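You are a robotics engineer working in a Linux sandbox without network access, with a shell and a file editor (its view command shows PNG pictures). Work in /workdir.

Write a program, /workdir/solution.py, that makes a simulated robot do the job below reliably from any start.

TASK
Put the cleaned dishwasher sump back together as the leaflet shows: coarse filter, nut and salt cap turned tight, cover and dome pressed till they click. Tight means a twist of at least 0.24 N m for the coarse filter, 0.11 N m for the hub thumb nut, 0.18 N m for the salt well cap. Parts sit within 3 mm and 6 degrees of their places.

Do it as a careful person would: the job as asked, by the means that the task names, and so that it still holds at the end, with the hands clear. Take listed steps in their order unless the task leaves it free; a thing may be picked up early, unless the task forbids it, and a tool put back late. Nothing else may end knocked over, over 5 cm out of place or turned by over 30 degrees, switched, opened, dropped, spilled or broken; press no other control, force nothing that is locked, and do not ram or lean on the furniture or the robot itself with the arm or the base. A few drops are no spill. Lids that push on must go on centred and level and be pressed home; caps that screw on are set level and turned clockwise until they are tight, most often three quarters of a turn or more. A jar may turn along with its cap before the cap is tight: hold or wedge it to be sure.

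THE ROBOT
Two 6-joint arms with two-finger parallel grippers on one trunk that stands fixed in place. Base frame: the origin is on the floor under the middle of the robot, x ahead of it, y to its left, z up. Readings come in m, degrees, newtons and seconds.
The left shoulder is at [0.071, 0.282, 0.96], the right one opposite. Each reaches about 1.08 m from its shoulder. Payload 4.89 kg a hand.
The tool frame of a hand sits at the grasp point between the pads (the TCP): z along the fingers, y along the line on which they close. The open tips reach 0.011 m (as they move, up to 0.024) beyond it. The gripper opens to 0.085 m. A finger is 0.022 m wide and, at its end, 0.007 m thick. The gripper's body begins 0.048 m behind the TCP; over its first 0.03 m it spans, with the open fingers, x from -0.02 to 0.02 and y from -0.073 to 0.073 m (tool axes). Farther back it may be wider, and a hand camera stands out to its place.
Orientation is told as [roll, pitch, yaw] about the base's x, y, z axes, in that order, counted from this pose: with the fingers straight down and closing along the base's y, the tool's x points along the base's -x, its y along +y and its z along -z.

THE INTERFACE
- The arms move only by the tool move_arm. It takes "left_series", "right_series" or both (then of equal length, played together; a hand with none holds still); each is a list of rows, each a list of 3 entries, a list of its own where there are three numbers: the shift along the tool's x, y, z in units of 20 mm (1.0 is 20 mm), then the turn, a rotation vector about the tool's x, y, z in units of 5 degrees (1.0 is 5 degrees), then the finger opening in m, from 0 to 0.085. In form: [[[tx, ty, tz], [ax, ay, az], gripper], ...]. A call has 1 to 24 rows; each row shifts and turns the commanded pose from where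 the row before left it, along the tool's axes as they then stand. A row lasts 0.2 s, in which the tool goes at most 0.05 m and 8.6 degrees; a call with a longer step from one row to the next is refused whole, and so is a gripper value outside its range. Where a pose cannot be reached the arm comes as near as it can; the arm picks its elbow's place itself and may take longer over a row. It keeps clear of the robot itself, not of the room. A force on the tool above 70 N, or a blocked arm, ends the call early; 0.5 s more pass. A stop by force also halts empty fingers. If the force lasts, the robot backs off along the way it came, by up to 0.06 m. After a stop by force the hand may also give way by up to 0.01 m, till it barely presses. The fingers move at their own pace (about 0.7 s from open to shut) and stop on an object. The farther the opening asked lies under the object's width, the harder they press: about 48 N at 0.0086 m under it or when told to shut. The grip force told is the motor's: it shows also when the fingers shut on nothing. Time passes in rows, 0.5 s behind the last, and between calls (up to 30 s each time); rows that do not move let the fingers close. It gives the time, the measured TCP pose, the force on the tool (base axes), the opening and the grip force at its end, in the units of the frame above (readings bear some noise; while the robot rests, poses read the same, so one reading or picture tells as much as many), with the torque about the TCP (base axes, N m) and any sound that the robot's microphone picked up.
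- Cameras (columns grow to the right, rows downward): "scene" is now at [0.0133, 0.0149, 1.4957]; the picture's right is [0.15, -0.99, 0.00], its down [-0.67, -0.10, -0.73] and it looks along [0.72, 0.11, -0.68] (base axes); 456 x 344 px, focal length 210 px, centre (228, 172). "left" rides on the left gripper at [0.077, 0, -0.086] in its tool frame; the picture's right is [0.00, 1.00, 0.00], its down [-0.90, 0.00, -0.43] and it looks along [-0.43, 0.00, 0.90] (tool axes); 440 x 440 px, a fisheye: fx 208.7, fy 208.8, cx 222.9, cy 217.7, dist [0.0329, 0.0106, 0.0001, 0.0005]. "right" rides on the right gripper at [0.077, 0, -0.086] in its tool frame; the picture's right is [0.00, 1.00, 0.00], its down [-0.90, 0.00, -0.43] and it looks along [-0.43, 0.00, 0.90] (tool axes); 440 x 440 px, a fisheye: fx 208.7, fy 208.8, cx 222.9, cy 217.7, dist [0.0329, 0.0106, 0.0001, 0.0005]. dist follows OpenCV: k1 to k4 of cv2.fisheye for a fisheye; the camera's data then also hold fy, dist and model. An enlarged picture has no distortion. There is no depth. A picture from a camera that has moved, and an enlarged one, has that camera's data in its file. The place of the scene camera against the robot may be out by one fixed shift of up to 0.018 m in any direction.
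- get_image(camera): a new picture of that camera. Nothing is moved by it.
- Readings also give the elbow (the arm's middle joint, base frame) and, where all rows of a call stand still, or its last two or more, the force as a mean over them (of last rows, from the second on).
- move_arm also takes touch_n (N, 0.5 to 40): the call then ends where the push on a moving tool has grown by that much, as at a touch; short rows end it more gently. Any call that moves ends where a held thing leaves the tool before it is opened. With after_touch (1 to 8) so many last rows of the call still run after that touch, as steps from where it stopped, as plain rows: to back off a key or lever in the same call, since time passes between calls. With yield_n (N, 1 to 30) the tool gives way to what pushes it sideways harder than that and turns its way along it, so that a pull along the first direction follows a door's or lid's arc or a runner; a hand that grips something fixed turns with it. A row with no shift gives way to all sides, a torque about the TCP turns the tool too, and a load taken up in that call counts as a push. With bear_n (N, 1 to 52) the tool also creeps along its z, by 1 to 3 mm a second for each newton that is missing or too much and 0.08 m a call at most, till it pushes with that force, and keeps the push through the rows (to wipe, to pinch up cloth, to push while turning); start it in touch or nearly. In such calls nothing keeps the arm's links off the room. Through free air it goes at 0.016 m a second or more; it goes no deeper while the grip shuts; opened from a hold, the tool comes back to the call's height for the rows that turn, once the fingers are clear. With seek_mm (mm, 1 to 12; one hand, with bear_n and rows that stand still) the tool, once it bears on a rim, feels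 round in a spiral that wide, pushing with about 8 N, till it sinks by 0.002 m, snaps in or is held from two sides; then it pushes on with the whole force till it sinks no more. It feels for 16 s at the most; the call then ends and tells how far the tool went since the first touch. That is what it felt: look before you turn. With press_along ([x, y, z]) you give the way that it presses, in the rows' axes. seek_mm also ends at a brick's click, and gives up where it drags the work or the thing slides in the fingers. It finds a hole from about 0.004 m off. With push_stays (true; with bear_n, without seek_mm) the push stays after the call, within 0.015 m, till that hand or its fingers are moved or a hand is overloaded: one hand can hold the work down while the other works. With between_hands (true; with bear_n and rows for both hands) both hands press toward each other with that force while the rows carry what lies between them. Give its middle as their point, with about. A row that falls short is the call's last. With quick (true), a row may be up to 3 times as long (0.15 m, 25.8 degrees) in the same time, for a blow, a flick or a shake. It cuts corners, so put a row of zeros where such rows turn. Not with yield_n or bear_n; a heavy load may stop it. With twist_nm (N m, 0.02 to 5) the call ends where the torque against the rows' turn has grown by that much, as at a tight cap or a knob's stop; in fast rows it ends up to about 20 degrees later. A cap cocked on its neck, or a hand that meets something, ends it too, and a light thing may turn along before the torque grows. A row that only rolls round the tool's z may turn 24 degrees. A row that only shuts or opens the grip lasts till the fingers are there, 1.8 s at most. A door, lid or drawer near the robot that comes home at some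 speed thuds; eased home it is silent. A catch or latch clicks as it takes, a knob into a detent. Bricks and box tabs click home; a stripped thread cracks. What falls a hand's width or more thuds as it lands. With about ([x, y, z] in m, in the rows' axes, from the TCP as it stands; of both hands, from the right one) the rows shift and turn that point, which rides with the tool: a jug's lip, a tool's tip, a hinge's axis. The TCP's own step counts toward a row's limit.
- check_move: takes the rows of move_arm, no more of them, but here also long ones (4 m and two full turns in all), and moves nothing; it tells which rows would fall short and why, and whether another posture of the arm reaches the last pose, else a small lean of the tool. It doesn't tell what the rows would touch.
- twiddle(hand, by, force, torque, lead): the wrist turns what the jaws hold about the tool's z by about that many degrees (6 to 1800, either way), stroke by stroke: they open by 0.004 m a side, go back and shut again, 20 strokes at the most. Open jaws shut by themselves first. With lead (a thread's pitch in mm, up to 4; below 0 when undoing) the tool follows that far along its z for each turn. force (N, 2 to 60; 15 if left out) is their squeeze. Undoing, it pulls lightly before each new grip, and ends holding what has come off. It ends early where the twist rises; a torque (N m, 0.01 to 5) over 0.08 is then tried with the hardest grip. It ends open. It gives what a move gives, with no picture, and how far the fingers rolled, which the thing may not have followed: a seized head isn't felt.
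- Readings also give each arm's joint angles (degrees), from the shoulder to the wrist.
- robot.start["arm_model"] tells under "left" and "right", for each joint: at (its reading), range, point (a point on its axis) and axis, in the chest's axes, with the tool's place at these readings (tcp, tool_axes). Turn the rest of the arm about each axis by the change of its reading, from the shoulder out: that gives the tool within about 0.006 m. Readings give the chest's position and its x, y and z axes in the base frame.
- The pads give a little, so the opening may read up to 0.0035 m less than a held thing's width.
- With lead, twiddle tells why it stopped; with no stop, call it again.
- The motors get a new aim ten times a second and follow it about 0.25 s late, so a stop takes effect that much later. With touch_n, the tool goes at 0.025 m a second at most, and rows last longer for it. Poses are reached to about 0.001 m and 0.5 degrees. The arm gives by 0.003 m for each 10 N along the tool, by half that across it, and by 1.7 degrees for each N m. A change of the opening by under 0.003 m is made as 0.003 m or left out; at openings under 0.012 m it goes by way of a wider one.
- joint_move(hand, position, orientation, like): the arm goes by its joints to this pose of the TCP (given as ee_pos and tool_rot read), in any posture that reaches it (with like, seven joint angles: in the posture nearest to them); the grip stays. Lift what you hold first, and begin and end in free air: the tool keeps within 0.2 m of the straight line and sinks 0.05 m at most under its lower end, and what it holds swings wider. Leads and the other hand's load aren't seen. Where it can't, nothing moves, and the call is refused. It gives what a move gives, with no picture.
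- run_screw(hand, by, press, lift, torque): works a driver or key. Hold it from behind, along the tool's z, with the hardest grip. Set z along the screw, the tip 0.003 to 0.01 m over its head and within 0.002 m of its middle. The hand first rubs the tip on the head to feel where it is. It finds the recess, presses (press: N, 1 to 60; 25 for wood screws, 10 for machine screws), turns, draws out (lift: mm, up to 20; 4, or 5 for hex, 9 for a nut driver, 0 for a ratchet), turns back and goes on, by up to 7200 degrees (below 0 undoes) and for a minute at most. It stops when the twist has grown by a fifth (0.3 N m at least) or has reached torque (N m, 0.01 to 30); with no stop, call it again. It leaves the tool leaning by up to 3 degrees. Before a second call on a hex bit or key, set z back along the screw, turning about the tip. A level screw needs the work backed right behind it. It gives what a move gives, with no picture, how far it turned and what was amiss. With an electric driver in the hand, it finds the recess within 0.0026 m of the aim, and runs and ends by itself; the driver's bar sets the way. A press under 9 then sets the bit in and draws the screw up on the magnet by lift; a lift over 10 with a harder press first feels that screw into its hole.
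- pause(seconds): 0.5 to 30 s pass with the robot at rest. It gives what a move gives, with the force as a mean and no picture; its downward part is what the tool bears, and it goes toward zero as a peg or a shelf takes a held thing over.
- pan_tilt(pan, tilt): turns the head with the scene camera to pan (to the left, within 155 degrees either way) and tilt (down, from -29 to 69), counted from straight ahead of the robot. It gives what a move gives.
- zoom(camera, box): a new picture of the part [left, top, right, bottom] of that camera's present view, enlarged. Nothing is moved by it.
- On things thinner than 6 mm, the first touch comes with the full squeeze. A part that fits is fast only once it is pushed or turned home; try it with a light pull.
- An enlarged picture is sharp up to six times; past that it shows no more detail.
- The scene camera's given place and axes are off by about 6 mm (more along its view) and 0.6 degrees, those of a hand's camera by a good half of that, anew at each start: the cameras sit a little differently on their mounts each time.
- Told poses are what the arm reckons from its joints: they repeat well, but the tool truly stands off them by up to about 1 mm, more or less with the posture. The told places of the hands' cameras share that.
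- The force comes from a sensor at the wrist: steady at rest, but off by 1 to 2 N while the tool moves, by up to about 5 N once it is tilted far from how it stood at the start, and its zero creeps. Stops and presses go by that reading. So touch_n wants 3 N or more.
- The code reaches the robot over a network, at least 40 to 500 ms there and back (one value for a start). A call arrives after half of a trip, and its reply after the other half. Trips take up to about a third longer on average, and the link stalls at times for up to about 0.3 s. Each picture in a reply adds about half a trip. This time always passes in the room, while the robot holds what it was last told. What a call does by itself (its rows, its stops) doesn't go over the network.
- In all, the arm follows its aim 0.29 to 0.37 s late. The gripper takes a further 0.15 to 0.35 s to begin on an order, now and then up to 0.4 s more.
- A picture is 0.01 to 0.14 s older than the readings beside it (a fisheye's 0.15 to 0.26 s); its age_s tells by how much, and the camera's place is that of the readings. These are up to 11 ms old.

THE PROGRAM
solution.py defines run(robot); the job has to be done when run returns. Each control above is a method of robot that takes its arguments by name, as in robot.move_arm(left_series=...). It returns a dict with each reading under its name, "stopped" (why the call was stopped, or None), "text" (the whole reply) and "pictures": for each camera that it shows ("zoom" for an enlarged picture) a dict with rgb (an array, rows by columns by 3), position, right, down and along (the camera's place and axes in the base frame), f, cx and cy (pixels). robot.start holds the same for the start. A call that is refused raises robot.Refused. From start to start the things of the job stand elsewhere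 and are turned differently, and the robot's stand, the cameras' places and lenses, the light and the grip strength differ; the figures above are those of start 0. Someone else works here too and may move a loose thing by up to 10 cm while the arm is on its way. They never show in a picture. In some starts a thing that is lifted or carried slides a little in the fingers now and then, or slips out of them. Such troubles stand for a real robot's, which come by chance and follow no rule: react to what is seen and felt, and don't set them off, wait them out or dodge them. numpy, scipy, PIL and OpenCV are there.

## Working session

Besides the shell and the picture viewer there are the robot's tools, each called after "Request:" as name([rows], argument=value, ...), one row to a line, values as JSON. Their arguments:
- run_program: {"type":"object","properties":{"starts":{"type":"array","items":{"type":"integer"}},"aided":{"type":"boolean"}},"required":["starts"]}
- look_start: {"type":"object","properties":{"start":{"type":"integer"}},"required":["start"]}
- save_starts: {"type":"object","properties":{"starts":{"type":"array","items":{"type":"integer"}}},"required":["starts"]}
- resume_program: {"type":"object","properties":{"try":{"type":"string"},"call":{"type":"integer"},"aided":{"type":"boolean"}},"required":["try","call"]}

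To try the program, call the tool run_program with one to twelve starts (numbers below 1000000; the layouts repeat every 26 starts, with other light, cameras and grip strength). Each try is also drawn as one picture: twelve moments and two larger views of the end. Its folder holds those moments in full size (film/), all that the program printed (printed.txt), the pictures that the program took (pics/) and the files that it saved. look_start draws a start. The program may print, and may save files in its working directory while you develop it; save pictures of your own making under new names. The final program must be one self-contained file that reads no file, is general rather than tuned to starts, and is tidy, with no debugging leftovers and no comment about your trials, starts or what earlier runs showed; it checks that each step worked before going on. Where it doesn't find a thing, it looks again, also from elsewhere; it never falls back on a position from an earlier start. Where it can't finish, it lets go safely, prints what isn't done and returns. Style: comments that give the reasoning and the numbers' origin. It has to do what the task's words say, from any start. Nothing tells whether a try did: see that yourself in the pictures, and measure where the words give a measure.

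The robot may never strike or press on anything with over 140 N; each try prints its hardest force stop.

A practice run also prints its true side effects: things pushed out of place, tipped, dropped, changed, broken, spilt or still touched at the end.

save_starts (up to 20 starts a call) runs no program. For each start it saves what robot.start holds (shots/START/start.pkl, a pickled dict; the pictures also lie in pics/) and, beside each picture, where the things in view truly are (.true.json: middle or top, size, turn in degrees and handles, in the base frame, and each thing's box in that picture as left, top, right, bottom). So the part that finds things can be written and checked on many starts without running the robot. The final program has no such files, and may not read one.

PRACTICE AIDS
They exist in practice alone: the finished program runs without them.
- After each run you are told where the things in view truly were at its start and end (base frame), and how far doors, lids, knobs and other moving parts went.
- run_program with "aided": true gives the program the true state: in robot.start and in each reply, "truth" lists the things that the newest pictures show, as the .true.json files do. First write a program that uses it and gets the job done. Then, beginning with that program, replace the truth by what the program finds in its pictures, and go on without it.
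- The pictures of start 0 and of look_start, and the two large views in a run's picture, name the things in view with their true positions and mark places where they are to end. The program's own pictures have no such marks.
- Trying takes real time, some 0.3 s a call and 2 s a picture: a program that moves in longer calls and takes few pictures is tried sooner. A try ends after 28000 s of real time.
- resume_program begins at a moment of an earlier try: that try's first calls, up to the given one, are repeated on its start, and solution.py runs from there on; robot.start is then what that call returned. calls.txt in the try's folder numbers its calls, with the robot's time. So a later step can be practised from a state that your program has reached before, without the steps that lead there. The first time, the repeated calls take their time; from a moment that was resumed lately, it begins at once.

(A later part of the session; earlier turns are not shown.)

```bash
cd /workdir; ls; wc -l src/*.py dev/*.py; cat mk; cat dev/t_job.py
```

```text
__pycache__
dev
mk
pics
runs
shots
solution.py
src
start0
tools
view
   246 src/a_geometry.py
   170 src/b_models.py
   320 src/c_vision.py
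   102 src/d_body.py
   373 src/e_arm.py
   471 src/f_scene.py
   184 src/g_grasps.py
   331 src/h_job.py
    15 src/i_run.py
    55 dev/base.py
    20 dev/e1.py
    16 dev/e2.py
    12 dev/e3.py
    28 dev/e4.py
    46 dev/e5.py
    31 dev/e6.py
    20 dev/e7.py
    37 dev/eh.py
   104 dev/kin.py
    47 dev/log.py
    10 dev/t_cal.py
    13 dev/t_fing.py
    67 dev/t_job.py
    27 dev/t_room.py
    11 dev/t_scr.py
    18 dev/t_survey.py
    29 dev/x1.py
  2803 total
#!/bin/bash
cd /workdir; F=""; for a in "$@"; do F="$F dev/$a.py"; done; cat src/[a-z]_*.py dev/log.py $F > solution.py; python -m py_compile solution.py && python tools/names.py
def wrapm(cls,name,post=None,pre=None):
    f=getattr(cls,name)
    def g(self,*a,**k):
        old=TAG[0]; TAG[0]=name+':'+next((x.name for x in a if isinstance(x,Part)),old.split(':')[-1])
        if pre: pre(self,*a,**k)
        try: r=f(self,*a,**k)
        finally: TAG[0]=old
        if post: post(self,r,*a,**k)
        return r
    setattr(cls,name,g)
def terr(part):
    t=true_of(part)
    return '' if t is None or part.pose is None else f" truth-err {(part.centre()-t['centre'])*1e3} ttilt {t['tilt']}"
FITS=[]
_fit=fit
def fit(thing,*a,**k):
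    r=_fit(thing,*a,**k); FITS.append((thing.name,round(float(r.quality),2))); return r
def fq():
    r=[q for _,q in FITS][-14:]; FITS.clear(); return r
def gdesc(g):
    z=g.tool[:3,2]; return f"pitch {angle_between(z,-UP):.0f} w{g.width*1e3:.0f} c{g.cost:.1f} tipz {(g.tool[:3,3]+z*tip_reach(g.width))[2]*1e3:.1f}"
def mis(p):
    b,a,d=JOB[0].misfit(p); return f"beside {b*1e3:.1f} above {a*1e3:.1f} deg {d:.1f}"
JOB=[None]
wrapm(Scene,'calibrate',lambda s,r,arm,n:say(arm.side,'mount',offset(np.eye(4),arm.mount)*1e3,'pan',pp(s.pan.pose),'bias',offset(np.eye(4),arm.bias)*1e3))
wrapm(Scene,'find_screen',lambda s,r:say('screen',pp(inverse(s.board.pose)@s.screen.pose)))
wrapm(Scene,'find_parts',lambda s,r:[say('  found',p.name,pp(p.pose),terr(p)) for p in s.parts+[s.holder]])
wrapm(Scene,'survey')
wrapm(Scene,'locate_pan',lambda s,r:say('  pan',pp(s.pan.pose),fq()[-3:],panerr(s)),lambda *a:fq())
wrapm(Scene,'inspect',lambda s,r,p:say('inspect',p.name,r,pp(p.pose),terr(p),mis(p) if s.over_pan(p.centre()) else '',fq()),lambda *a:fq())
def panerr(s):
    t=TRUTH.get('sump pan'); return '' if not t else f"truth {np.array(t['centre'])*1e3} {t.get('yaw')}"
_cand=Scene.candidates
def _cd(self,part,views,around,hx,hy,step,odd=False,on_pan=False):
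    t=time.process_time(); r=_cand(self,part,views,around,hx,hy,step,odd,on_pan)
    if on_pan and hx>0.05: say('   cands',part.name,odd,hx,f'{time.process_time()-t:.0f}s',[(np.round(part.centre(f.pose)*1e3).tolist(),round(float(tilt(f.pose))),round(float(f.quality),2)) for f in sorted(r,key=lambda f:-f.quality)[:3]],true_of(part) and (true_of(part)['centre'],true_of(part)['tilt']))
    return r
Scene.candidates=_cd
wrapm(Job,'install',None,lambda s,p:say('=====',p.name))
wrapm(Job,'carry',None,lambda s,p,c:say('carry',c.arm.side,f'{c.cost:.1f}',gdesc(c.start.grasps[c.index]),'seat' if c.end.entry else pp(c.end.pose)))
wrapm(Job,'pick',lambda s,r,arm,p,g,t,top:say('  picked, corrected by',(r[:3,3]-t[:3,3])*1e3,'gap',arm.gap,arm.squeeze,fq()),lambda *a:fq())
wrapm(Job,'look_in_hand',lambda s,r,arm,g:say('  in hand',(arm.in_hand[:3,3]-inverse(g.tool)[:3,3])*1e3,np.degrees(offset(inverse(g.tool),arm.in_hand)[3:]),terr(arm.held),fq()),lambda *a:fq())
wrapm(Job,'put'); wrapm(Job,'let_go')
wrapm(Scene,'locate_seat',lambda s,r,p,a:say('  seat',a.side,offset(PB[0],s.pan.pose)[[0,1,5]]*[1e3,1e3,57.3],max(fq(),default=0),panerr(s)),lambda s,*a:(fq(),PB.__setitem__(0,s.pan.pose)))
PB=[0]
wrapm(Job,'press',lambda s,r,p:say('pressed',p.fast))
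wrapm(Job,'screw',lambda s,r,p,g:say('screwed',p.fast))
wrapm(Job,'best_stroke',lambda s,r,p,g:say('stroke',r[0].side,gdesc(r[1]),r[2:4]))
_lower=Job.lower
def _lw(arm,tool,site):
    r=_lower(arm,tool,site); say(f'  lowered, short {r*1e3:.1f} F',arm.force); return r
Job.lower=staticmethod(_lw)
STEPS_PER_PART=10; MAXT[0]=14; MAXT[1]=3900; CAP[:]=[2900,1900,3900]
def run(robot):
    job=JOB[0]=Job(Spy(robot)); sc=job.scene
    try:
        job.prepare()
        for p in sc.parts:
            try: job.install(p)
            except RuntimeError: raise
            except Exception as e:
                if not isinstance(e,Trouble): say(traceback.format_exc()); job.let_go()
                _print('FAILED',p.name); p.seated=p.pose is not None and sc.over_pan(p.centre())
        for a in sc.arms: sc.park(a)
        say('ALL DONE')
    except Exception: say(traceback.format_exc()); _print('FAILED')
    finally: dump(sc)
```

```bash
cd /workdir; cat src/a_geometry.py src/b_models.py
```

```text
"""Puts the dishwasher sump back together in the leaflet's order.

Every thing has a small model (tubes and boxes, measured from enlarged
pictures). The models are found in the hand cameras' pictures by their edges
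and colours, and they also serve to keep hands and arms off the room. For each
part the program looks, plans a grasp that works both where the part lies and
at its seat (setting it down in between if there is none), looks at the part in
the fingers and at the pan, feels the part home, and looks at the result.

Poses are 4 x 4 matrices in the base frame, in metres; most helpers also take
whole arrays of them. Models are written in millimetres, angles in degrees.
"""
import itertools
import math
from contextlib import suppress
from dataclasses import dataclass

import cv2
import numpy as np
from scipy.spatial.transform import Rotation

MM = 1e-3
UP = np.array([0.0, 0.0, 1.0])
RANDOM = np.random.default_rng(0)


class Trouble(Exception):
    """A step did not work out; whoever catches this looks again or gives up."""


# ------------------------------------------------------------------ geometry

def frame(rotation=np.eye(3), position=np.zeros(3)):
    rotation, position = np.asarray(rotation), np.asarray(position)
    pose = np.zeros(np.broadcast_shapes(rotation.shape[:-2], position.shape[:-1]) + (4, 4))
    pose[..., :3, :3], pose[..., :3, 3], pose[..., 3, 3] = rotation, position, 1
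    return pose


def shift(x=0.0, y=0.0, z=0.0):
    return frame(position=np.stack(np.broadcast_arrays(x, y, z), -1))


def turn(axis, degrees):
    """A turn about the x, y or z axis."""
    angle = np.radians(degrees)
    i, j = {"x": (1, 2), "y": (2, 0), "z": (0, 1)}[axis]
    pose = np.tile(np.eye(4), np.shape(angle) + (1, 1))
    pose[..., i, i] = pose[..., j, j] = np.cos(angle)
    pose[..., j, i], pose[..., i, j] = np.sin(angle), -np.sin(angle)
    return pose


def inverse(pose):
    back = np.swapaxes(pose[..., :3, :3], -1, -2)
    return frame(back, -(back @ pose[..., :3, 3:])[..., 0])


def apply(pose, points):
    return points @ np.swapaxes(pose[..., :3, :3], -1, -2) + pose[..., None, :3, 3]


def nudged(pose, step):
    """The pose shifted by step[:3] and turned about its origin by step[3:] (radians, base axes)."""
    step = np.asarray(step, float)
    turned = Rotation.from_rotvec(step[..., 3:].reshape(-1, 3)).as_matrix().reshape(step.shape[:-1] + (3, 3))
    return frame(turned @ pose[..., :3, :3], pose[..., :3, 3] + step[..., :3])


def offset(start, end):
    """The step that nudges start onto end."""
    return np.r_[end[:3, 3] - start[:3, 3], Rotation.from_matrix(end[:3, :3] @ start[:3, :3].T).as_rotvec()]


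def raised(pose, height):
    return shift(z=height) @ pose


def unit(vector):
    return vector / (np.linalg.norm(vector, axis=-1, keepdims=True) + 1e-12)


def angle_between(a, b):
    return np.degrees(np.arccos(np.clip(np.sum(unit(a) * unit(b), -1), -1, 1)))


def tilt(pose):
    return angle_between(pose[..., :3, 2], UP)


def heading(pose):
    return math.degrees(math.atan2(pose[1, 0] - pose[0, 1], pose[0, 0] + pose[1, 1]))


def wrap(degrees):
    return (degrees + 180) % 360 - 180


def combine(*pose_sets):
    """Every product of one pose from each set, as one flat array."""
    poses = np.eye(4)[None]
    for others in pose_sets:
        poses = (poses[:, None] @ np.reshape(others, (1, -1, 4, 4))).reshape(-1, 4, 4)
    return poses


def grid(half_x, half_y, step):
    """Level shifts that cover a rectangle round the origin."""
    x, y = (np.arange(-round(half / step), round(half / step) + 1) * step for half in (half_x, half_y))
    return shift(*np.meshgrid(x, y)).reshape(-1, 4, 4)


# -------------------------------------------------------------------- shapes

class Shape:
    """Upright tubes and boxes, added or cut away in turn, with the edges that pictures show of them.

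    An edge's weight says how surely it shows. Top edges always do; upright
    faces mirror the board at a grazing view, so their edges count for less.
    """

    def __init__(self, spacing=2.5):
        self.spacing = spacing      # mm between edge points
        self.solids = []            # (is cut away, is a box, numbers in metres)
        self.walls = []             # round walls, whose outline depends on the view
        self.edges = np.zeros((0, 4, 3))  # point, tangent and the normals of the two faces
        self.weights = np.zeros(0)
        self.low, self.high = np.full(3, np.inf), np.full(3, -np.inf)

    def _edge(self, weight, points, *directions):
        if weight:
            self.edges = np.r_[self.edges, np.stack(np.broadcast_arrays(points * MM, *directions), 1)]
            self.weights = np.r_[self.weights, np.full(len(points), weight)]

    def _solid(self, cut, is_box, numbers, low, high):
        self.solids.append((cut, is_box, np.array(numbers, float) * MM))
        if not cut:
            self.low = np.minimum(self.low, np.array(low) * MM)
            self.high = np.maximum(self.high, np.array(high) * MM)

    def circle(self, radius, z, weight, at=(0, 0), outward=1, upward=1):
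        angles = np.linspace(0, 2 * np.pi, max(12, round(2 * np.pi * radius / self.spacing)), endpoint=False)
        out = np.stack([np.cos(angles), np.sin(angles), 0 * angles], 1)
        self._edge(weight, out * radius + [*at, z], np.cross(UP, out), outward * out, upward * UP)
        return self

    def line(self, start, end, weight, normal, other=UP):
        along = np.subtract(end, start)
        count = max(2, round(np.linalg.norm(along) / self.spacing))
        self._edge(weight, start + np.outer((np.arange(count) + 0.5) / count, along), unit(along), normal, other)
        return self

    def tube(self, radius, z0, z1, bore=0, at=(0, 0), top=1.0, side=0.5, foot=0.5, bevel=0):
        self._solid(False, False, [*at, bore, radius, z0, z1],
                    [at[0] - radius, at[1] - radius, z0], [at[0] + radius, at[1] + radius, z1])
        if side:
            self.walls.append((np.array([*at, radius, z0, z1 - 1.5 * bevel]) * MM, side))
        self.circle(radius - bevel, z1, top, at).circle(radius, z0, foot, at, upward=-1)
        if bevel:
            self.circle(radius, z1 - 1.5 * bevel, top, at)
        if bore:
            self.circle(bore, z1, top, at, outward=-1).circle(bore, z0, foot, at, outward=-1, upward=-1)
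        return self

    def hole(self, radius, z0, z1, at=(0, 0), top=1.0, foot=0.5):
        self._solid(True, False, [*at, 0, radius, z0, z1 + 1], None, None)
        return self.circle(radius, z1, top, at, outward=-1).circle(radius, z0, foot, at, outward=-1, upward=-1)

    def box(self, x0, x1, y0, y1, z0, z1, top=0.0, side=0.0, foot=0.0, cut=False):
        self._solid(cut, True, [x0, y0, z0, x1, y1, z1 + 50 * cut], [x0, y0, z0], [x1, y1, z1])
        corners = [(x0, y0), (x1, y0), (x1, y1), (x0, y1)]
        normals = np.array([[0, -1, 0], [1, 0, 0], [0, 1, 0], [-1, 0, 0]]) * (-1 if cut else 1)
        for i in range(4):
            a, b = corners[i], corners[(i + 1) % 4]
            self.line((*a, z1), (*b, z1), top, normals[i])
            self.line((*a, z0), (*b, z0), foot, normals[i], -UP)
            self.line((*a, z0), (*a, z1), side, normals[i], normals[i - 1])
        return self

    @property
    def middle(self):
        return (self.low + self.high) / 2

    @property
    def radius(self):
        return np.linalg.norm(self.high - self.low) / 2

    def distance(self, points):
        """Signed distance from the surface, in the shape's own frame."""
        result = np.full(points.shape[:-1], np.inf)
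        for cut, is_box, n in self.solids:
            if is_box:
                a, b, c = (np.maximum(n[i] - points[..., i], points[..., i] - n[i + 3]) for i in range(3))
            else:
                r = np.hypot(points[..., 0] - n[0], points[..., 1] - n[1])
                a, b = r - n[3], n[2] - r if n[2] else r - n[3] - 1
                c = np.maximum(n[4] - points[..., 2], points[..., 2] - n[5])
            outside = np.sqrt(np.maximum(a, 0) ** 2 + np.maximum(b, 0) ** 2 + np.maximum(c, 0) ** 2)
            d = outside + np.minimum(np.maximum(np.maximum(a, b), c), 0)
            result = np.maximum(result, -d) if cut else np.minimum(result, d)
        return result

    def outline(self, eyes, every=1):
        """Edge points, tangents and weights as seen from each eye; what faces away weighs nothing."""
        edges = self.edges[::every]
        facing = (eyes @ edges[:, 2].T > np.sum(edges[:, 0] * edges[:, 2], 1)) \
            | (eyes @ edges[:, 3].T > np.sum(edges[:, 0] * edges[:, 3], 1))
        points = [np.broadcast_to(edges[:, 0], (len(eyes), len(edges), 3))]
        tangents, weights = [edges[:, 1]], [facing * self.weights[::every]]
        for (x, y, radius, z0, z1), weight in self.walls:
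            count = max(1, round((z1 - z0) / MM / self.spacing / every))
            dx, dy = eyes[:, :1] - x, eyes[:, 1:2] - y
            away = np.hypot(dx, dy)
            for sign in (1, -1):
                angle = np.arctan2(dy, dx) + sign * np.arccos(np.minimum(radius / (away + 1e-9), 1))
                z = z0 + (z1 - z0) * (np.arange(count) + 0.5) / count
                points.append(np.stack(np.broadcast_arrays(x + radius * np.cos(angle),
                                                           y + radius * np.sin(angle), z), -1))
                tangents.append(np.tile(UP, (count, 1)))
                # Seen nearly from above, a wall shrinks to nothing in the picture.
                weights.append(np.tile(weight * np.clip((away - radius) / np.linalg.norm(eyes, axis=1)[:, None],
                                                        0, 1), count))
        return np.concatenate(points, 1), np.concatenate(tangents), np.concatenate(weights, 1)


class Thing:
    """A shape with its pose (None while unknown) and the points at which its colour shows."""

    def __init__(self, name, shape, pose=None, colour=None, core=None):
        self.name, self.shape, self.pose, self.colour, self.core = name, shape, pose, colour, core

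    def centre(self, pose=None):
        return apply(self.pose if pose is None else pose, self.shape.middle[None])[..., 0, :]

    def distance(self, points, reach):
        """Distance of points in the base frame; those clearly beyond reach just get infinity."""
        own = apply(inverse(self.pose), points)
        near = np.max(np.maximum(self.shape.low - own, own - self.shape.high), -1) < reach
        result = np.full(near.shape, np.inf)
        if near.any():
            result[near] = self.shape.distance(own[near])
        return result


def ring_of_points(radius, z, count=8):
    return apply(turn("z", np.arange(count) * 360 / count), np.array([[radius, 0, z]]) * MM)[:, 0]


# -------------------------------------------------------------------- models
# All sizes come from fitting these shapes to enlarged pictures taken from
# several sides; they are good to about 0.2 mm. A model's origin is under its
# middle, on the face that it stands on.

DECK = 60.0
PUMP, FILTER, SALT = (-85.2, -47.1), (-18.1, -47.1), (95.1, -50.2)
HUB, FLOAT, FEED = (-0.1, 45.0), (100.1, 60.1), (-126.3, 86.1)


def make_pan(rim=1.0, spacing=4):
    shape = Shape(spacing)
    shape.box(-148.7, 148.7, -108.6, 108.6, 0, 65.5, top=0.7 * rim)
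    shape.box(-146.2, 146.2, -106.1, 106.1, DECK, 65.5, top=0.7 * rim, foot=0.3 * rim, cut=True)
    shape.box(-125.1, 24.9, -92.2, -2.0, 35.5, DECK, top=1.0, foot=0.3, cut=True)
    shape.tube(15.6, 35.5, 39.8, at=PUMP, side=0, foot=0).hole(13.4, 26, 39.8, at=PUMP)
    shape.hole(26.5, 8, 35.5, at=FILTER)
    shape.tube(23.2, DECK, 80.1, bore=19.1, at=SALT, side=0, foot=0)
    shape.tube(13.8, DECK, 90.1, at=HUB, foot=0).tube(7.9, 90.1, 127.3, at=HUB, bevel=1.4)
    shape.tube(18.4, DECK, 63.9, bore=16.5, at=FLOAT, side=0, foot=0).tube(3.9, DECK, 83.1, at=FLOAT, foot=0)
    shape.tube(14.0, DECK, 78, at=FEED, side=0, foot=0).hole(11.0, DECK - 3, 78, at=FEED, foot=0)
    shape.box(-100, 100, 108, 134, 0, 45)   # somewhere here the drain stub stands out
    return Thing("sump pan", shape, colour="grey", core=apply(grid(0.12, 0.08, 0.08), np.array([[0, 0, 0.05]]))[:, 0])


def make_holder():
    """The wooden ring on the board in which the feed pipe may stand."""
    return Thing("holder", Shape(spacing=2).tube(14, 0, 13, bore=11), colour="wood",
                 core=np.r_[ring_of_points(12.5, 13), ring_of_points(3, 0, 4)])


def make_board():
    shape = Shape(spacing=15).box(-205, 205, -400, 400, -9, 0, top=1.0)
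    core = np.array([[x, y, 0] for x in (-185, 0, 185) for y in (-380, -250, 250, 380)]) * MM
    return Thing("board", shape, colour="wood", core=core)


@dataclass
class Grip:
    """Where a part may be held: two opposite faces, or a round wall, between heights z0 and z1 (mm)."""
    width: float
    z0: float
    z1: float
    at: tuple = (0, 0)
    spins: tuple = (0,)     # directions of the fingers that differ despite the part's symmetry


class Part(Thing):
    """A loose part, with its seat in the pan's frame and the way it is fastened there."""

    def __init__(self, name, colour, shape, core, grips, seat, entry, symmetry=24, lying=90,
                 reversible=False, short=0, click=False, twist=0, soft=False):
        super().__init__(name, shape, colour=colour, core=core)
        self.grips = grips
        self.seat = shift(*np.array(seat) * MM)
        self.entry = entry * MM         # how far above its seat it first meets something
        self.spins = turn("z", np.arange(symmetry) * 360 / symmetry)
        self.round = symmetry > 2
        self.tall = bool(shape.high[2] > 50 * MM)   # as likely to lie as to stand
        self.lying = lying              # its tilt when it lies on its side
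        self.reversible = reversible    # the same either way up
        self.short = short * MM         # it is let go this far above its seat: on its thread, its catch or for the fingers
        self.click, self.twist, self.soft = click, twist, soft
        self.loose_fit = not (click or twist or soft)   # it only needs setting down
        self.fast = self.loose_fit
        self.seated = False
        self.last_seen = None           # where to look first while its pose is unknown

    def lose(self):
        if self.pose is not None:
            self.pose, self.last_seen = None, self.centre()


def make_parts():
    """The parts in the order of the leaflet's steps."""
    def lid(radius, height):
        shape = Shape().tube(radius, 0, height, top=0.6, bevel=1)
        return shape.circle(radius - 2.5, 0, 1.0, outward=0, upward=-1)   # its hollow shows from below only

    valve = Shape(spacing=1.7).tube(9.6, 0, 2.5, top=0, side=0).tube(11.4, 2.5, 6.8, top=0.7, side=1, foot=0.2)
    valve.tube(5.3, 6.8, 21.2, side=1, foot=0.2)

    sieve = Shape(spacing=4).box(-79, 79, -49, 49, 6, 10, top=1.0).box(-73, 73, -43, 43, 0, 6)
    sieve.hole(27.2, -1, 10, at=(32, 0), foot=0).box(-25.2, -14.6, -15.4, 15.4, 10, 24.2, top=0.7, side=0.5)

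    fine = Shape().tube(24.9, 0, 5, bore=22.3, top=0).tube(24.5, 5, 54.3, bore=23, top=0, side=0.3, foot=0)
    fine.tube(25.5, 54.3, 66.3, bore=23)

    # The grip fin may stand at any angle, so it is a plain drum without edges.
    coarse = Shape().tube(20.1, 0, 5.9, side=1, foot=1).tube(19.4, 5.9, 49.7, top=0, foot=0, side=1)
    coarse.tube(26, 49.7, 57.7, side=1, foot=1).tube(19, 57.7, 69.7, top=0, side=0, foot=0)

    spray = Shape(spacing=3).tube(20, 0, 15, bore=9, side=0, foot=0.2)
    for end in (1, -1):
        for x0, x1, half in ((15, 55, 14), (55, 113, 12.5)):
            spray.box(*sorted((end * x0, end * x1)), -half, half, 0, 11)
        for side in (1, -1):
            spray.line((end * 24, side * 13.9, 10.9), (end * 100, side * 10.4, 10.9), 0.6, (0, side, 0))
        spray.line((end * 112.6, -5, 10.9), (end * 112.6, 5, 10.9), 0.6, (end, 0, 0))

    def along_x(xs, y, z):
        return np.array([[x, side * y, z] for x in xs for side in (1, -1)]) * MM

    return [
        Part("check valve", "red", valve, np.r_[ring_of_points(8, 4), ring_of_points(2, 17, 4)], [Grip(11.2, 9, 21)],
             (*PUMP, 26), entry=14, lying=108, short=3),
        Part("pump cover", "white", lid(19.6, 15.5), np.r_[ring_of_points(15, 14), ring_of_points(4, 14, 4)],
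             [Grip(39.2, 3, 14.5)], (*PUMP, 36.3), entry=10, short=2, click=True),
        Part("sump sieve", "steel", sieve, along_x((-70, -45, -5, 70), 40, 9),
             [Grip(10.6, 11, 24, (-20, 0), (90, 270)), Grip(30.8, 11, 24, (-20, 0), (0, 180))],
             (FILTER[0] - 32, FILTER[1], DECK - 6), entry=6, symmetry=1, lying=None),
        Part("fine filter", "white", fine, ring_of_points(24.2, 65, 12), [Grip(51, 52, 66)],
             (*FILTER, 8), entry=56),
        Part("coarse filter", "dark", coarse, np.r_[ring_of_points(24.3, 56), ring_of_points(12, 3, 4)],
             [Grip(52.4, 49.7, 57.7)], (*FILTER, 24.2), entry=50, lying=83, twist=0.24, short=4.5),
        Part("feed pipe", "grey", Shape().tube(8.9, 0, 19, top=0).tube(12, 19, 70.2, side=1).hole(6.1, 20, 70.2, foot=0),
             np.r_[ring_of_points(9, 69), ring_of_points(4, 50, 4)], [Grip(24, 52, 70)],
             (*FEED, DECK), entry=18),
        # The seal is soft, so it is taken by its wall; the inner finger stays above the neck.
        Part("salt seal", "dark", Shape().tube(28.9, 0, 8, bore=25.1), ring_of_points(27, 6, 12),
             [Grip(6.4, 0, 8, (0, 25.8), (0, 180))], (*SALT, DECK), entry=23, reversible=True, short=22, soft=True),
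        Part("float", "orange", Shape().tube(15, 0, 15.7, bore=5.9), ring_of_points(11, 14), [Grip(30, 4, 15.7)],
             (*FLOAT, DECK), entry=23, reversible=True),
        Part("salt well cap", "green", lid(29, 19), ring_of_points(20, 17), [Grip(57.6, 3, 18)],
             (*SALT, 68), entry=16, twist=0.18, short=6.5),
        Part("float dome", "white", lid(22.3, 29.3), np.r_[ring_of_points(18, 27), ring_of_points(4, 27, 4)],
             [Grip(44.6, 13, 27.5)], (*FLOAT, DECK), entry=23, short=3, click=True),
        Part("bearing ring", "yellow", Shape(spacing=2).tube(16, 0, 8.1, bore=9.6), ring_of_points(13, 7),
             [Grip(32, 0, 8.1)], (*HUB, 90.1), entry=37, reversible=True),
        Part("spray arm", "steel", spray, along_x((-95, -60, -15, 15, 60, 95), 5, 10),
             [Grip(40, 2, 15, spins=(0, 12, 24, 156, 168))], (*HUB, 98.2), entry=29, symmetry=2, lying=None),
        Part("hub thumb nut", "blue", lid(16, 18), ring_of_points(10, 16), [Grip(31.5, 3, 17)],
             (*HUB, 115), entry=13, twist=0.11, short=12.3),
    ]


TABLE_TOP = 0.74    # first guess for the search; the pan's fit then gives the board's true height
BOARD_TOP = TABLE_TOP + 9 * MM


def make_room(board):
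    """The furniture round the board, measured against the middle of the board's top."""
    def block(name, *limits):
        return Thing(name, Shape().box(*limits), board)

    return [block("table", -225, 500, -900, 650, -700, -9), block("leaflet", 245, 450, -300, 350, -9, 260),
            block("wall", -2000, 1000, 850, 1000, -800, 2000), block("rack", -2000, -1230, 600, 900, -800, 480)]


def make_trunk():
    """The robot's plate, mast and head, and the room in which its shoulders turn."""
    shape = Shape(spacing=100).box(-200, 250, -600, 600, 0, 830).box(-140, -30, -60, 60, 0, 1650)
    shape.box(-200, 80, -130, 130, 1420, 1650).tube(200, 0, 1030, at=(60, 420)).tube(200, 0, 1030, at=(60, -420))
    return Thing("trunk", shape, np.eye(4))


def make_screen():
    """The wall screen over the left elbow. Its origin is the lower front corner of its white face.

    The left forearm tends to hide its lower edge, so it is measured by its slanted front edge alone.
    """
    shape = Shape(spacing=6).box(-17, 917, -33, -3, -19, 620).box(-17, 917, -55, -15, -32, 620)
    shape.line((0, 0, 30), (0, 0, 300), 1.0, (0, 1, 0))
    return Thing("screen", shape, colour="white", core=np.array([[9, 0, z] for z in range(60, 300, 30)]) * MM)


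# Where to look for it, seen from the board: it leans 20 degrees toward the robot.
SCREEN_NEAR = shift(-0.561, 0.398, 0.628) @ turn("z", 156) @ turn("x", -20)
```

```bash
cd /workdir; cat src/c_vision.py src/d_body.py
```

```text
# -------------------------------------------------------------------- vision

# Colours as (log R/G, log B/G), with the camera's cast taken out.
HUES = {"red": (0.85, -0.05), "orange": (0.55, -0.45), "yellow": (0.18, -0.8),
        "green": (-0.5, -0.2), "blue": (-0.35, 0.4)}
WOOD = np.array([0.11, -0.19])
DIRECTIONS = 8      # edge directions that the search tells apart


def camera_pose(picture):
    return frame(np.stack([picture[key] for key in ("right", "down", "along")], 1), picture["position"])


def disc(radius):
    return cv2.getStructuringElement(cv2.MORPH_ELLIPSE, (2 * radius + 1,) * 2)


def nearest_radius(pixels):
    """Maps are kept for a few radii only."""
    return min((1, 2, 3, 5, 8, 12, 18), key=lambda radius: abs(math.log(radius / pixels)))


class View:
    """An enlarged picture of a hand camera: a plain pinhole picture without distortion."""

    def __init__(self, picture, arm):
        self.arm, self.tool, self.gap = arm, arm.pose, arm.gap
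        self.told = arm.bias @ camera_pose(picture)
        self.focal = np.array([picture["f"], picture.get("fy", picture["f"])])
        self.middle = np.array([picture["cx"], picture["cy"]]) - 0.5
        self.rgb = picture["rgb"]
        self._cache = {}

    def _kept(self, key, make):
        if key not in self._cache:
            self._cache[key] = make()
        return self._cache[key]

    @property
    def camera(self):
        return self.told @ self.arm.mount

    @property
    def image(self):
        """Logarithms make an edge as strong in the shade as in the light."""
        return self._kept("image", lambda: cv2.GaussianBlur(np.log(self.rgb.astype(np.float32) + 15), (0, 0), 0.8))

    def pixels(self, local):
        return local[..., :2] / np.maximum(local[..., 2:], 0.01) * self.focal + self.middle

    def project(self, points):
        return self.pixels(apply(inverse(self.camera), points))

    def scale(self, point):
        """Pixels per metre at that point."""
        return self.focal[0] / max(apply(inverse(self.camera), point[None])[0, 2], 0.05)

    def lookup(self, uv):
        """Rows and columns of the pixels, and whether they lie in the picture and beside the fingers."""
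        def unhidden():
            mask = np.zeros(self.rgb.shape[:2], np.uint8)
            mask[4:-4, 4:-4] = 1
            for corners in finger_boxes(self.gap):
                hull = cv2.convexHull(self.project(apply(self.tool, corners)).round().astype(np.int32))
                cv2.fillConvexPoly(mask, hull, 0)
            return mask.astype(bool)

        mask = self._kept("mask", unhidden)
        column, row = (np.clip(uv[..., i] + 0.5, 0, mask.shape[1 - i] - 1).astype(np.int32) for i in (0, 1))
        return row, column, mask[row, column]

    @property
    def grain(self):
        """The usual gradient on plain surfaces, which an edge has to stand out from."""
        def measure():
            return float(np.percentile(np.linalg.norm(np.diff(self.image[::3], axis=1), axis=2), 40)) / math.sqrt(3)
        return self._kept("grain", measure)

    def edge_map(self, reach):
        """Per pixel and direction: how clearly such an edge runs within reach (pixels).

        What answers in every direction, like mesh or print, is taken off.
        """
        def make():
            image = cv2.GaussianBlur(self.image, (0, 0), 0.7)
            gx, gy = cv2.Sobel(image, -1, 1, 0) / 8, cv2.Sobel(image, -1, 0, 1) / 8
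            xx, yy, xy = (gx * gx).mean(2), (gy * gy).mean(2), (gx * gy).mean(2)
            energy = np.hypot(xx - yy, 2 * xy)
            strength = energy / (energy + (2 * self.grain + 0.008) ** 2)
            normal = 0.5 * np.arctan2(2 * xy, xx - yy)
            layers = [strength * np.sin(normal - i * np.pi / DIRECTIONS) ** 8 for i in range(DIRECTIONS)]
            layers = np.stack([cv2.GaussianBlur(cv2.dilate(layer, disc(radius)), (0, 0), 0.5 * radius + 0.5)
                               for layer in layers], -1)
            return np.clip((layers - 0.6 * np.roll(layers, DIRECTIONS // 2, -1)) * 255, 0, 255).astype(np.uint8)

        radius = nearest_radius(reach)
        return self._kept(("edges", radius), make)

    def colour_map(self, colour, reach=0):
        """Per pixel: how well that colour shows within reach (pixels), from 0 to 255."""
        def make():
            image = cv2.GaussianBlur(self.image, (0, 0), 1.0)
            chroma = image[..., [0, 2]] - image[..., 1:2] - self.arm.cast
            light = image.mean(2) - np.median(image[::4, ::4].mean(2))
            if colour in HUES:
                hue = np.array(HUES[colour])
                off_hue = angle_between(chroma, hue)
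                match = ramp(np.linalg.norm(chroma, axis=2) / np.linalg.norm(hue), 0.35, 0.55) * ramp(off_hue, 24, 14)
            elif colour == "wood":
                match = ramp(np.linalg.norm(chroma - WOOD, axis=2), 0.16, 0.08)
            else:
                match = ramp(chroma[..., 0] - chroma[..., 1], 0.22, 0.12) * ramp(np.linalg.norm(chroma, axis=2), 0.3, 0.2)
                if colour == "dark":
                    match *= ramp(light, 0.1, -0.3)
                elif colour == "white":
                    match *= ramp(light, -0.4, -0.1)
            return (match * 255).astype(np.uint8)

        plain, radius = self._kept(colour, make), nearest_radius(reach) if reach else 0
        return self._kept((colour, radius), lambda: cv2.dilate(plain, disc(radius)))

    def forget(self):
        self._cache = {}


def ramp(value, zero_at, one_at):
    return np.clip((value - zero_at) / (one_at - zero_at), 0, 1)


def share(matches, weights, directions):
    """The weight of the matches, less by as much as they favour one direction (radians) in the picture.

    A true outline matches all round; a chance one only lies along some straight edges.
    """
    hits = (matches * weights).sum(-1)
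    mean = hits / (weights.sum(-1) + 1e-9)
    return hits - np.abs(((matches - mean[..., None]) * weights * np.exp(2j * directions)).sum(-1))


def colour_score(thing, poses, views, reach=0):
    """How much of the thing would lie within reach (m) of its colour. Points inside it fall on it from any side."""
    hits, seen = np.zeros(len(poses)), np.zeros(len(poses))
    for view in views:
        row, column, ok = view.lookup(view.pixels(apply(inverse(view.camera) @ poses, thing.core)))
        if ok.any():
            pixels = reach * view.scale(poses[ok.any(1), :3, 3].mean(0))
            hits += (view.colour_map(thing.colour, pixels)[row, column] * ok).sum(1) / 255
        seen += ok.sum(1)
    return hits / np.maximum(seen, 0.3 * len(thing.core))


def edge_score(thing, poses, views, reach):
    """How much of the thing's outline would lie within reach (m) of fitting edges."""
    shape = thing.shape
    every = max(1, len(shape.edges) // 110)
    hits, seen = np.zeros(len(poses)), np.zeros(len(poses))
    whole = np.full(len(poses), 1e-6)
    for view in views:
        relative = inverse(view.camera) @ poses
        centre = thing.centre(relative)
        margin = shape.radius * view.focal[0] / np.maximum(centre[:, 2:], 0.05)
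        uv = view.pixels(centre)
        inside = np.flatnonzero(np.all((uv > -margin) & (uv < np.array(view.rgb.shape[1::-1]) + margin), 1))
        if len(inside) == 0:
            continue
        edges = view.edge_map(reach * view.focal[0] / np.median(centre[inside, 2]).clip(0.05))
        for chunk in np.array_split(inside, len(inside) // 3000 + 1):
            pose = relative[chunk]
            points, tangents, weights = shape.outline(inverse(pose)[:, :3, 3], every)
            local, along = apply(pose, points), tangents @ np.swapaxes(pose[:, :3, :3], 1, 2)
            flat = along[..., :2] * local[..., 2:] - local[..., :2] * along[..., 2:]
            direction = np.arctan2(flat[..., 1], flat[..., 0]).astype(np.float32)
            row, column, ok = view.lookup(view.pixels(local))
            layer = np.round(direction * DIRECTIONS / np.pi).astype(int) % DIRECTIONS
            hits[chunk] += share(edges[row, column, layer] / 255, weights * ok, direction)
            seen[chunk] += (weights * ok).sum(1)
            whole[chunk] = np.maximum(whole[chunk], weights.sum(1))
    return hits / np.maximum(seen, 0.5 * whole)


def overlap(thing, poses, others):
    """How deep the thing would reach into the others."""
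    points = np.r_[thing.shape.edges[::len(thing.shape.edges) // 24 + 1, 0], thing.core, [thing.shape.middle]]
    points = points[thing.shape.distance(points) < MM]
    depth = np.zeros(len(poses))
    for other in others:
        near = np.linalg.norm(thing.centre(poses) - other.centre(), axis=1) < thing.shape.radius + other.shape.radius
        depth[near] = np.maximum(depth[near], -other.distance(apply(poses[near], points), 0.0).min(1))
    return depth


def search(thing, poses, views, step, keep=3, lean=1.0, lift=1.0, others=()):
    """The best few distinct poses from a grid with that step, each narrowed down by random tries.

    lean and lift say how freely tilt and height may change on the way. None reaches into the other things.
    """
    def score(candidates, reach):
        return edge_score(thing, candidates, views, reach) * (0.3 + colour_score(thing, candidates, views, reach / 2))

    colours = np.concatenate([colour_score(thing, chunk, views, 0.3 * step)
                              for chunk in np.array_split(poses, len(poses) // 20000 + 1)])
    poses = poses[colours >= 0.5 * colours.max()]
    poses = poses[overlap(thing, poses, others) < step + 2 * MM]
    if len(poses) == 0:
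        return []
    scores, best = score(poses, 0.6 * step), []
    probes = apply(poses, thing.shape.middle + np.array([[0, 0, 0], [0, 0, 0.03], [0.03, 0, 0]]))
    probes = probes[:, :2] if getattr(thing, "round", False) else probes
    while len(best) < keep and scores.max() > 0:
        i = scores.argmax()
        best.append(poses[i])
        scores[np.linalg.norm(probes - probes[i], axis=2).max(1) < 2.5 * step] = 0
    if not best:
        return []
    middle = shift(*thing.shape.middle)
    best = np.array(best) @ middle
    spread = np.array([1, 1, 0.6 * lift, lean, lean, 1]) / np.r_[1, 1, 1, [thing.shape.radius] * 3]
    for size in 0.5 * step * np.array([1, 0.8, 0.6, 0.45, 0.3, 0.2]):
        steps = RANDOM.normal(size=(len(best), 150, 6)) * spread * size
        steps[:, 0] = 0
        tries = nudged(best[:, None], steps)
        scores = score((tries @ inverse(middle)).reshape(-1, 4, 4), max(size, 0.4 * MM)).reshape(len(best), -1)
        best = tries[np.arange(len(best)), scores.argmax(1)]
    return list(best[np.argsort(-scores.max(1))] @ inverse(middle))


def hidden(points, eye, things):
    """Which points have some thing between them and the eye."""
    rays, result = unit(eye - points), np.zeros(len(points), bool)
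    for thing in things:
        back, shape = inverse(thing.pose), thing.shape
        start, way = apply(back, points), rays @ back[:3, :3].T + 1e-9
        ends = np.stack([(shape.low - start) / way, (shape.high - start) / way])
        first, last = np.maximum(ends.min(0).max(1), 0.6 * MM), np.minimum(ends.max(0).min(1), 0.15)
        through = np.flatnonzero((last > first) & ~result)
        if len(through):
            depth = first[through, None] + (last - first)[through, None] * np.linspace(0, 1, 40) ** 1.5
            samples = start[through, None] + way[through, None] * depth[..., None]
            result[through] = shape.distance(samples).min(1) < -0.3 * MM
    return result


def edge_peaks(view, uv, normals, reach):
    """Along each normal: where the picture's edges lie (pixels from uv) and how far they stand out."""
    steps = np.arange(-reach - 1, reach + 1.01, 0.5)
    sideways = normals[:, ::-1] * [-1, 1]
    profile = 0
    for side in (-2, 0, 2):
        spots = (uv[:, None] + steps[:, None] * normals[:, None] + side * sideways[:, None]).astype(np.float32)
        profile = profile + cv2.remap(view.image, spots[..., 0], spots[..., 1], cv2.INTER_LINEAR,
                                      borderMode=cv2.BORDER_REPLICATE) / 3
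    slope = np.linalg.norm(profile[:, 2:] - profile[:, :-2], axis=2) / math.sqrt(3)
    before, here, after = slope[:, :-2], slope[:, 1:-1], slope[:, 2:]
    peak = (here >= after) & (here > before)
    between = 0.25 * (after - before) / np.maximum(2 * here - before - after, 1e-9)
    return steps[2:-2] + between * peak, np.clip(here - 1.5 * view.grain, 0, 0.05) * peak


@dataclass
class Fit:
    pose: np.ndarray
    quality: float              # the share of the visible outline that lies on edges, less for a wrong colour
    information: np.ndarray     # what the pictures alone say of the pose: the inverse of its covariance


def uncertainty(level, height, lean, spin, axes=np.eye(3)):
    """The information matrix for these spreads (mm and degrees) along and about the given axes."""
    both = np.kron(np.eye(2), axes)
    spreads = np.r_[np.array([level, level, height]) * MM, np.radians([lean, lean, spin])]
    return both @ np.diag(spreads ** -2.0) @ both.T


def fit(thing, pose, views, prior, around=None, others=(), widths=(1.2, 0.9, 0.7, 0.5, 0.4, 0.3, 0.3, 0.3)):
    """Draws the model's outline onto the nearest edges, in ever narrower bands (mm).

    prior is the information that holds the pose near `around` (or where it starts).
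    """
    around = pose if around is None else around
    shape, visible = thing.shape, {}
    for width in widths:
        information, pull, matched, total = np.zeros((6, 6)), np.zeros(6), 0.0, 1e-6
        for view in views:
            eye = view.camera[:3, 3]
            points, tangents, weights = shape.outline(apply(inverse(pose), eye[None]))
            points, tangents, weights = apply(pose, points[0]), tangents @ pose[:3, :3].T, weights[0]
            uv = view.project(points)
            if view not in visible:
                ok = (weights > 0) & view.lookup(uv)[2]
                ok[ok] = ~hidden(points[ok], eye, [Thing("", shape, pose), *others])
                visible[view] = ok
            ok = visible[view]
            if ok.sum() < 8:
                continue
            points, uv, weights = points[ok], uv[ok], weights[ok]
            normals = unit(view.project(points + 1e-4 * tangents[ok]) - uv)[:, ::-1] * [-1, 1]
            band = max(0.7, width * MM * view.scale(thing.centre(pose)))
            places, strengths = edge_peaks(view, uv, normals, math.ceil(3 * band))
            strengths = strengths * np.exp(-0.5 * (places / band) ** 2)
            found = strengths.sum(1)
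            misses = (strengths * places).sum(1) / (found + 1e-9)
            matches = found / (found + 0.008)
            trust = weights * matches
            matched += share(matches, weights, np.arctan2(normals[:, 1], normals[:, 0]))
            total += weights.sum()
            slopes = np.stack([((view.project(points + 1e-5 * axis) - uv) * normals).sum(1) / 1e-5
                               for axis in np.eye(3)], 1)
            slopes = np.c_[slopes, np.cross(points - pose[:3, 3], slopes)]
            # Neighbouring points share their errors: about every fifth counts as a new measurement.
            information += slopes.T @ (slopes * trust[:, None]) / band ** 2 / 5
            pull += slopes.T @ (trust * misses) / band ** 2 / 5
        pose = nudged(pose, np.linalg.solve(information + prior, 1.3 * pull + prior @ offset(pose, around)))
    colour = colour_score(thing, pose[None], views)[0] if thing.colour else 1
    return Fit(pose, matched / max(total, min(0.2 * shape.weights.sum(), 60)) * float(ramp(colour, -0.2, 0.6)), information)


def best_fit(thing, poses, views, prior, **options):
    fits = [fit(thing, pose, views, prior, **options) for pose in poses]
    return max(fits, key=lambda f: f.quality, default=Fit(None, 0.0, None))


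# ------------------------------------------------------------ arms and hands
# Link lengths, offsets and joint ranges are those of robot.start["arm_model"];
# the gripper's outline was measured in pictures from the other hand.

FINGERS_DOWN = np.diag([-1.0, 1.0, -1.0, 1.0])
UPPER_ARM, FOREARM, WRIST_SIDE, WRIST_AHEAD, WRIST_TO_TCP = 0.425, 0.392, 0.134, 0.1, 0.242
# The elbow keeps a bend of 10 degrees, and each joint a few degrees of its range in hand.
# From 151 degrees of the fifth joint on, the gripper would meet the wrist.
JOINT_LOW = np.array([-168, -94, 10, -63, -146, -171])
JOINT_HIGH = np.array([168, 110, 160, 270, 146, 171])


def tip_reach(gap):
    """How far the fingertips stand beyond the TCP: they swing on links 57.5 mm long."""
    return math.sqrt(0.0575 ** 2 - (gap / 2 - 0.0055) ** 2) - 0.033


def finger_boxes(gap):
    """Corners (tool frame) of boxes that cover the fingers with a little to spare."""
    inner, tip = gap / 2 / MM, tip_reach(gap) / MM
    boxes = [((-12, 12), (inner - 0.7, inner + 9), (tip - 39, tip + 1)),
             ((-10, 10), (inner + 7, inner + 15), (tip - 45, tip - 5)),
             ((-21, 21), (inner - 1, inner + 35), (tip - 60, tip - 37)),
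             ((-21, 21), (0, 78), (-70, -44))]
    return [np.array(list(itertools.product(*box))) * [1, side, 1] * MM for box in boxes for side in (1, -1)]


def hand_spheres(gap, play=0.0):
    """Spheres (x, y, z, radius) that cover the hand while each finger opens by `play` more."""
    inner, tip = gap / 2 / MM, tip_reach(gap) / MM
    pad, back = inner + 7.5 + play / MM, inner + 14 + play / MM
    finger = [(x, y, tip, 0.7) for x in np.linspace(-11, 11, 7) for y in (inner + 0.7, (inner + pad) / 2, pad)]
    finger += [(x, y, tip - up, 0.7) for x in (-11, 0, 11) for y in (inner + 0.7, pad) for up in (6, 13, 21, 30)]
    finger += [(x, back, tip - up, 0.7) for x in (-8, 0, 8) for up in (6, 14, 24, 34)]
    finger += [(x, inner + 13, tip - 48, 13) for x in (-8, 8)] + [(x, back + 10, tip - 51, 10) for x in (-5, 5)]
    finger += [(0, (back + 70) / 2, -50, 15), (0, 60, -66, 16), (0, 58, -82, 18), (0, 24, -70, 26)]
    body = [(0, 0, -70, 26), (0, 0, -120, 44), (0, 0, -155, 44), (0, 0, -190, 44),
            (81, 0, -98, 24), (-43, 0, -94, 22), (-43, 0, -110, 22)]
    return np.r_[finger, np.array(finger) * [1, -1, 1, 1], body] * MM


class Linkage:
    """Forward and inverse kinematics of one arm; joints are six angles in degrees."""

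    def __init__(self, side):
        self.sign = 1 if side == "left" else -1
        self.shoulder = np.array([0.06, 0.42 * self.sign, 0.96])

    def frames(self, joints):
        """Frames at the shoulder, the elbow, the forearm's end, the wrist and the TCP."""
        s, q = self.sign, np.moveaxis(joints, -1, 0)
        shoulder = shift(*self.shoulder) @ turn("z", -s * q[0]) @ turn("y", q[1])
        elbow = shoulder @ shift(z=UPPER_ARM) @ turn("y", q[2])
        end = elbow @ shift(z=FOREARM) @ turn("y", -q[3])
        wrist = end @ shift(WRIST_AHEAD, -s * WRIST_SIDE) @ turn("x", s * (q[4] - 90))
        return shoulder, elbow, end, wrist, wrist @ turn("z", s * q[5]) @ FINGERS_DOWN @ shift(z=WRIST_TO_TCP)

    def tool(self, joints):
        return self.frames(joints)[-1]

    def posture(self, joints):
        """Whether the arm reaches back over its shoulder, and whether its wrist is flipped."""
        wrist = self.frames(joints)[3][:3, 3] - self.shoulder
        return bool(wrist @ turn("z", -self.sign * joints[0])[:3, 0] < 0), bool(joints[4] < 0)

    def solve(self, tools, posture):
        """Joint angles for the tool poses in that posture, and which of them are within range."""
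        s, (backward, flipped) = self.sign, posture
        wrist = tools[..., :3, 3] - WRIST_TO_TCP * tools[..., :3, 2] - self.shoulder
        away = np.hypot(wrist[..., 0], wrist[..., 1])
        aside = s * np.degrees(np.arcsin(np.minimum(WRIST_SIDE / away, 1)))
        azimuth = np.degrees(np.arctan2(wrist[..., 1], wrist[..., 0])) + (180 - aside if backward else aside)
        m = turn("z", -azimuth) @ tools @ FINGERS_DOWN
        pitch = np.degrees(np.arctan2(m[..., 0, 2], m[..., 2, 2])) + 180 * flipped
        swing = np.degrees(np.arcsin(np.clip(-m[..., 1, 2], -1, 1)))
        roll = np.degrees(np.arctan2(m[..., 1, 0], m[..., 1, 1])) + 180 * flipped
        ahead = np.sqrt(np.maximum(away ** 2 - WRIST_SIDE ** 2, 0)) * (-1 if backward else 1) \
            - WRIST_AHEAD * np.cos(np.radians(pitch))
        above = wrist[..., 2] + WRIST_AHEAD * np.sin(np.radians(pitch))
        bend = np.arccos(np.clip((ahead ** 2 + above ** 2 - UPPER_ARM ** 2 - FOREARM ** 2)
                                 / (2 * UPPER_ARM * FOREARM), -1, 1))
        lift = np.degrees(np.arctan2(ahead, above)
                          - np.arctan2(FOREARM * np.sin(bend), UPPER_ARM + FOREARM * np.cos(bend)))
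        joints = np.stack([wrap(-s * azimuth), lift, np.degrees(bend), wrap(lift + np.degrees(bend) - pitch - 105) + 105,
                           wrap(90 + s * (180 - swing if flipped else swing)), wrap(s * roll)], -1)
        # Near a straight wrist, or with the wrist over the shoulder, small steps need wild joint motion.
        regular = (np.abs(swing) < 70) & (away > WRIST_SIDE + 0.04)
        return joints, regular & np.all((joints > JOINT_LOW) & (joints < JOINT_HIGH), -1)

    def spheres(self, joints):
        """Centres and radii of spheres that cover the arm from its upper arm to its wrist."""
        shoulder, elbow, end, wrist, _ = self.frames(joints)
        inward = -self.sign
        links = [(shoulder, [(0, 0.135 * inward, z, 0.056) for z in (0.15, 0.25, 0.35)]),
                 (elbow, [(0, y * inward, 0, 0.06) for y in (-0.003, 0.07, 0.15)]
                  + [(0, -0.003 * inward, z, r) for z, r in zip(np.arange(1, 12) * 0.032, (0.058, 0.055, 0.05, *[0.044] * 8))]),
                 (end, [(0, y * inward, 0, 0.05) for y in (-0.01, 0.06, 0.134)] + [(-0.03, 0.134 * inward, 0, 0.05)]),
                 (wrist, [(0, 0, 0.02, 0.05), (0, 0, -0.03, 0.05)])]
        centres = np.concatenate([apply(link, np.array(rows)[:, :3]) for link, rows in links], -2)
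        return centres, np.array([row[3] for _, rows in links for row in rows])
```

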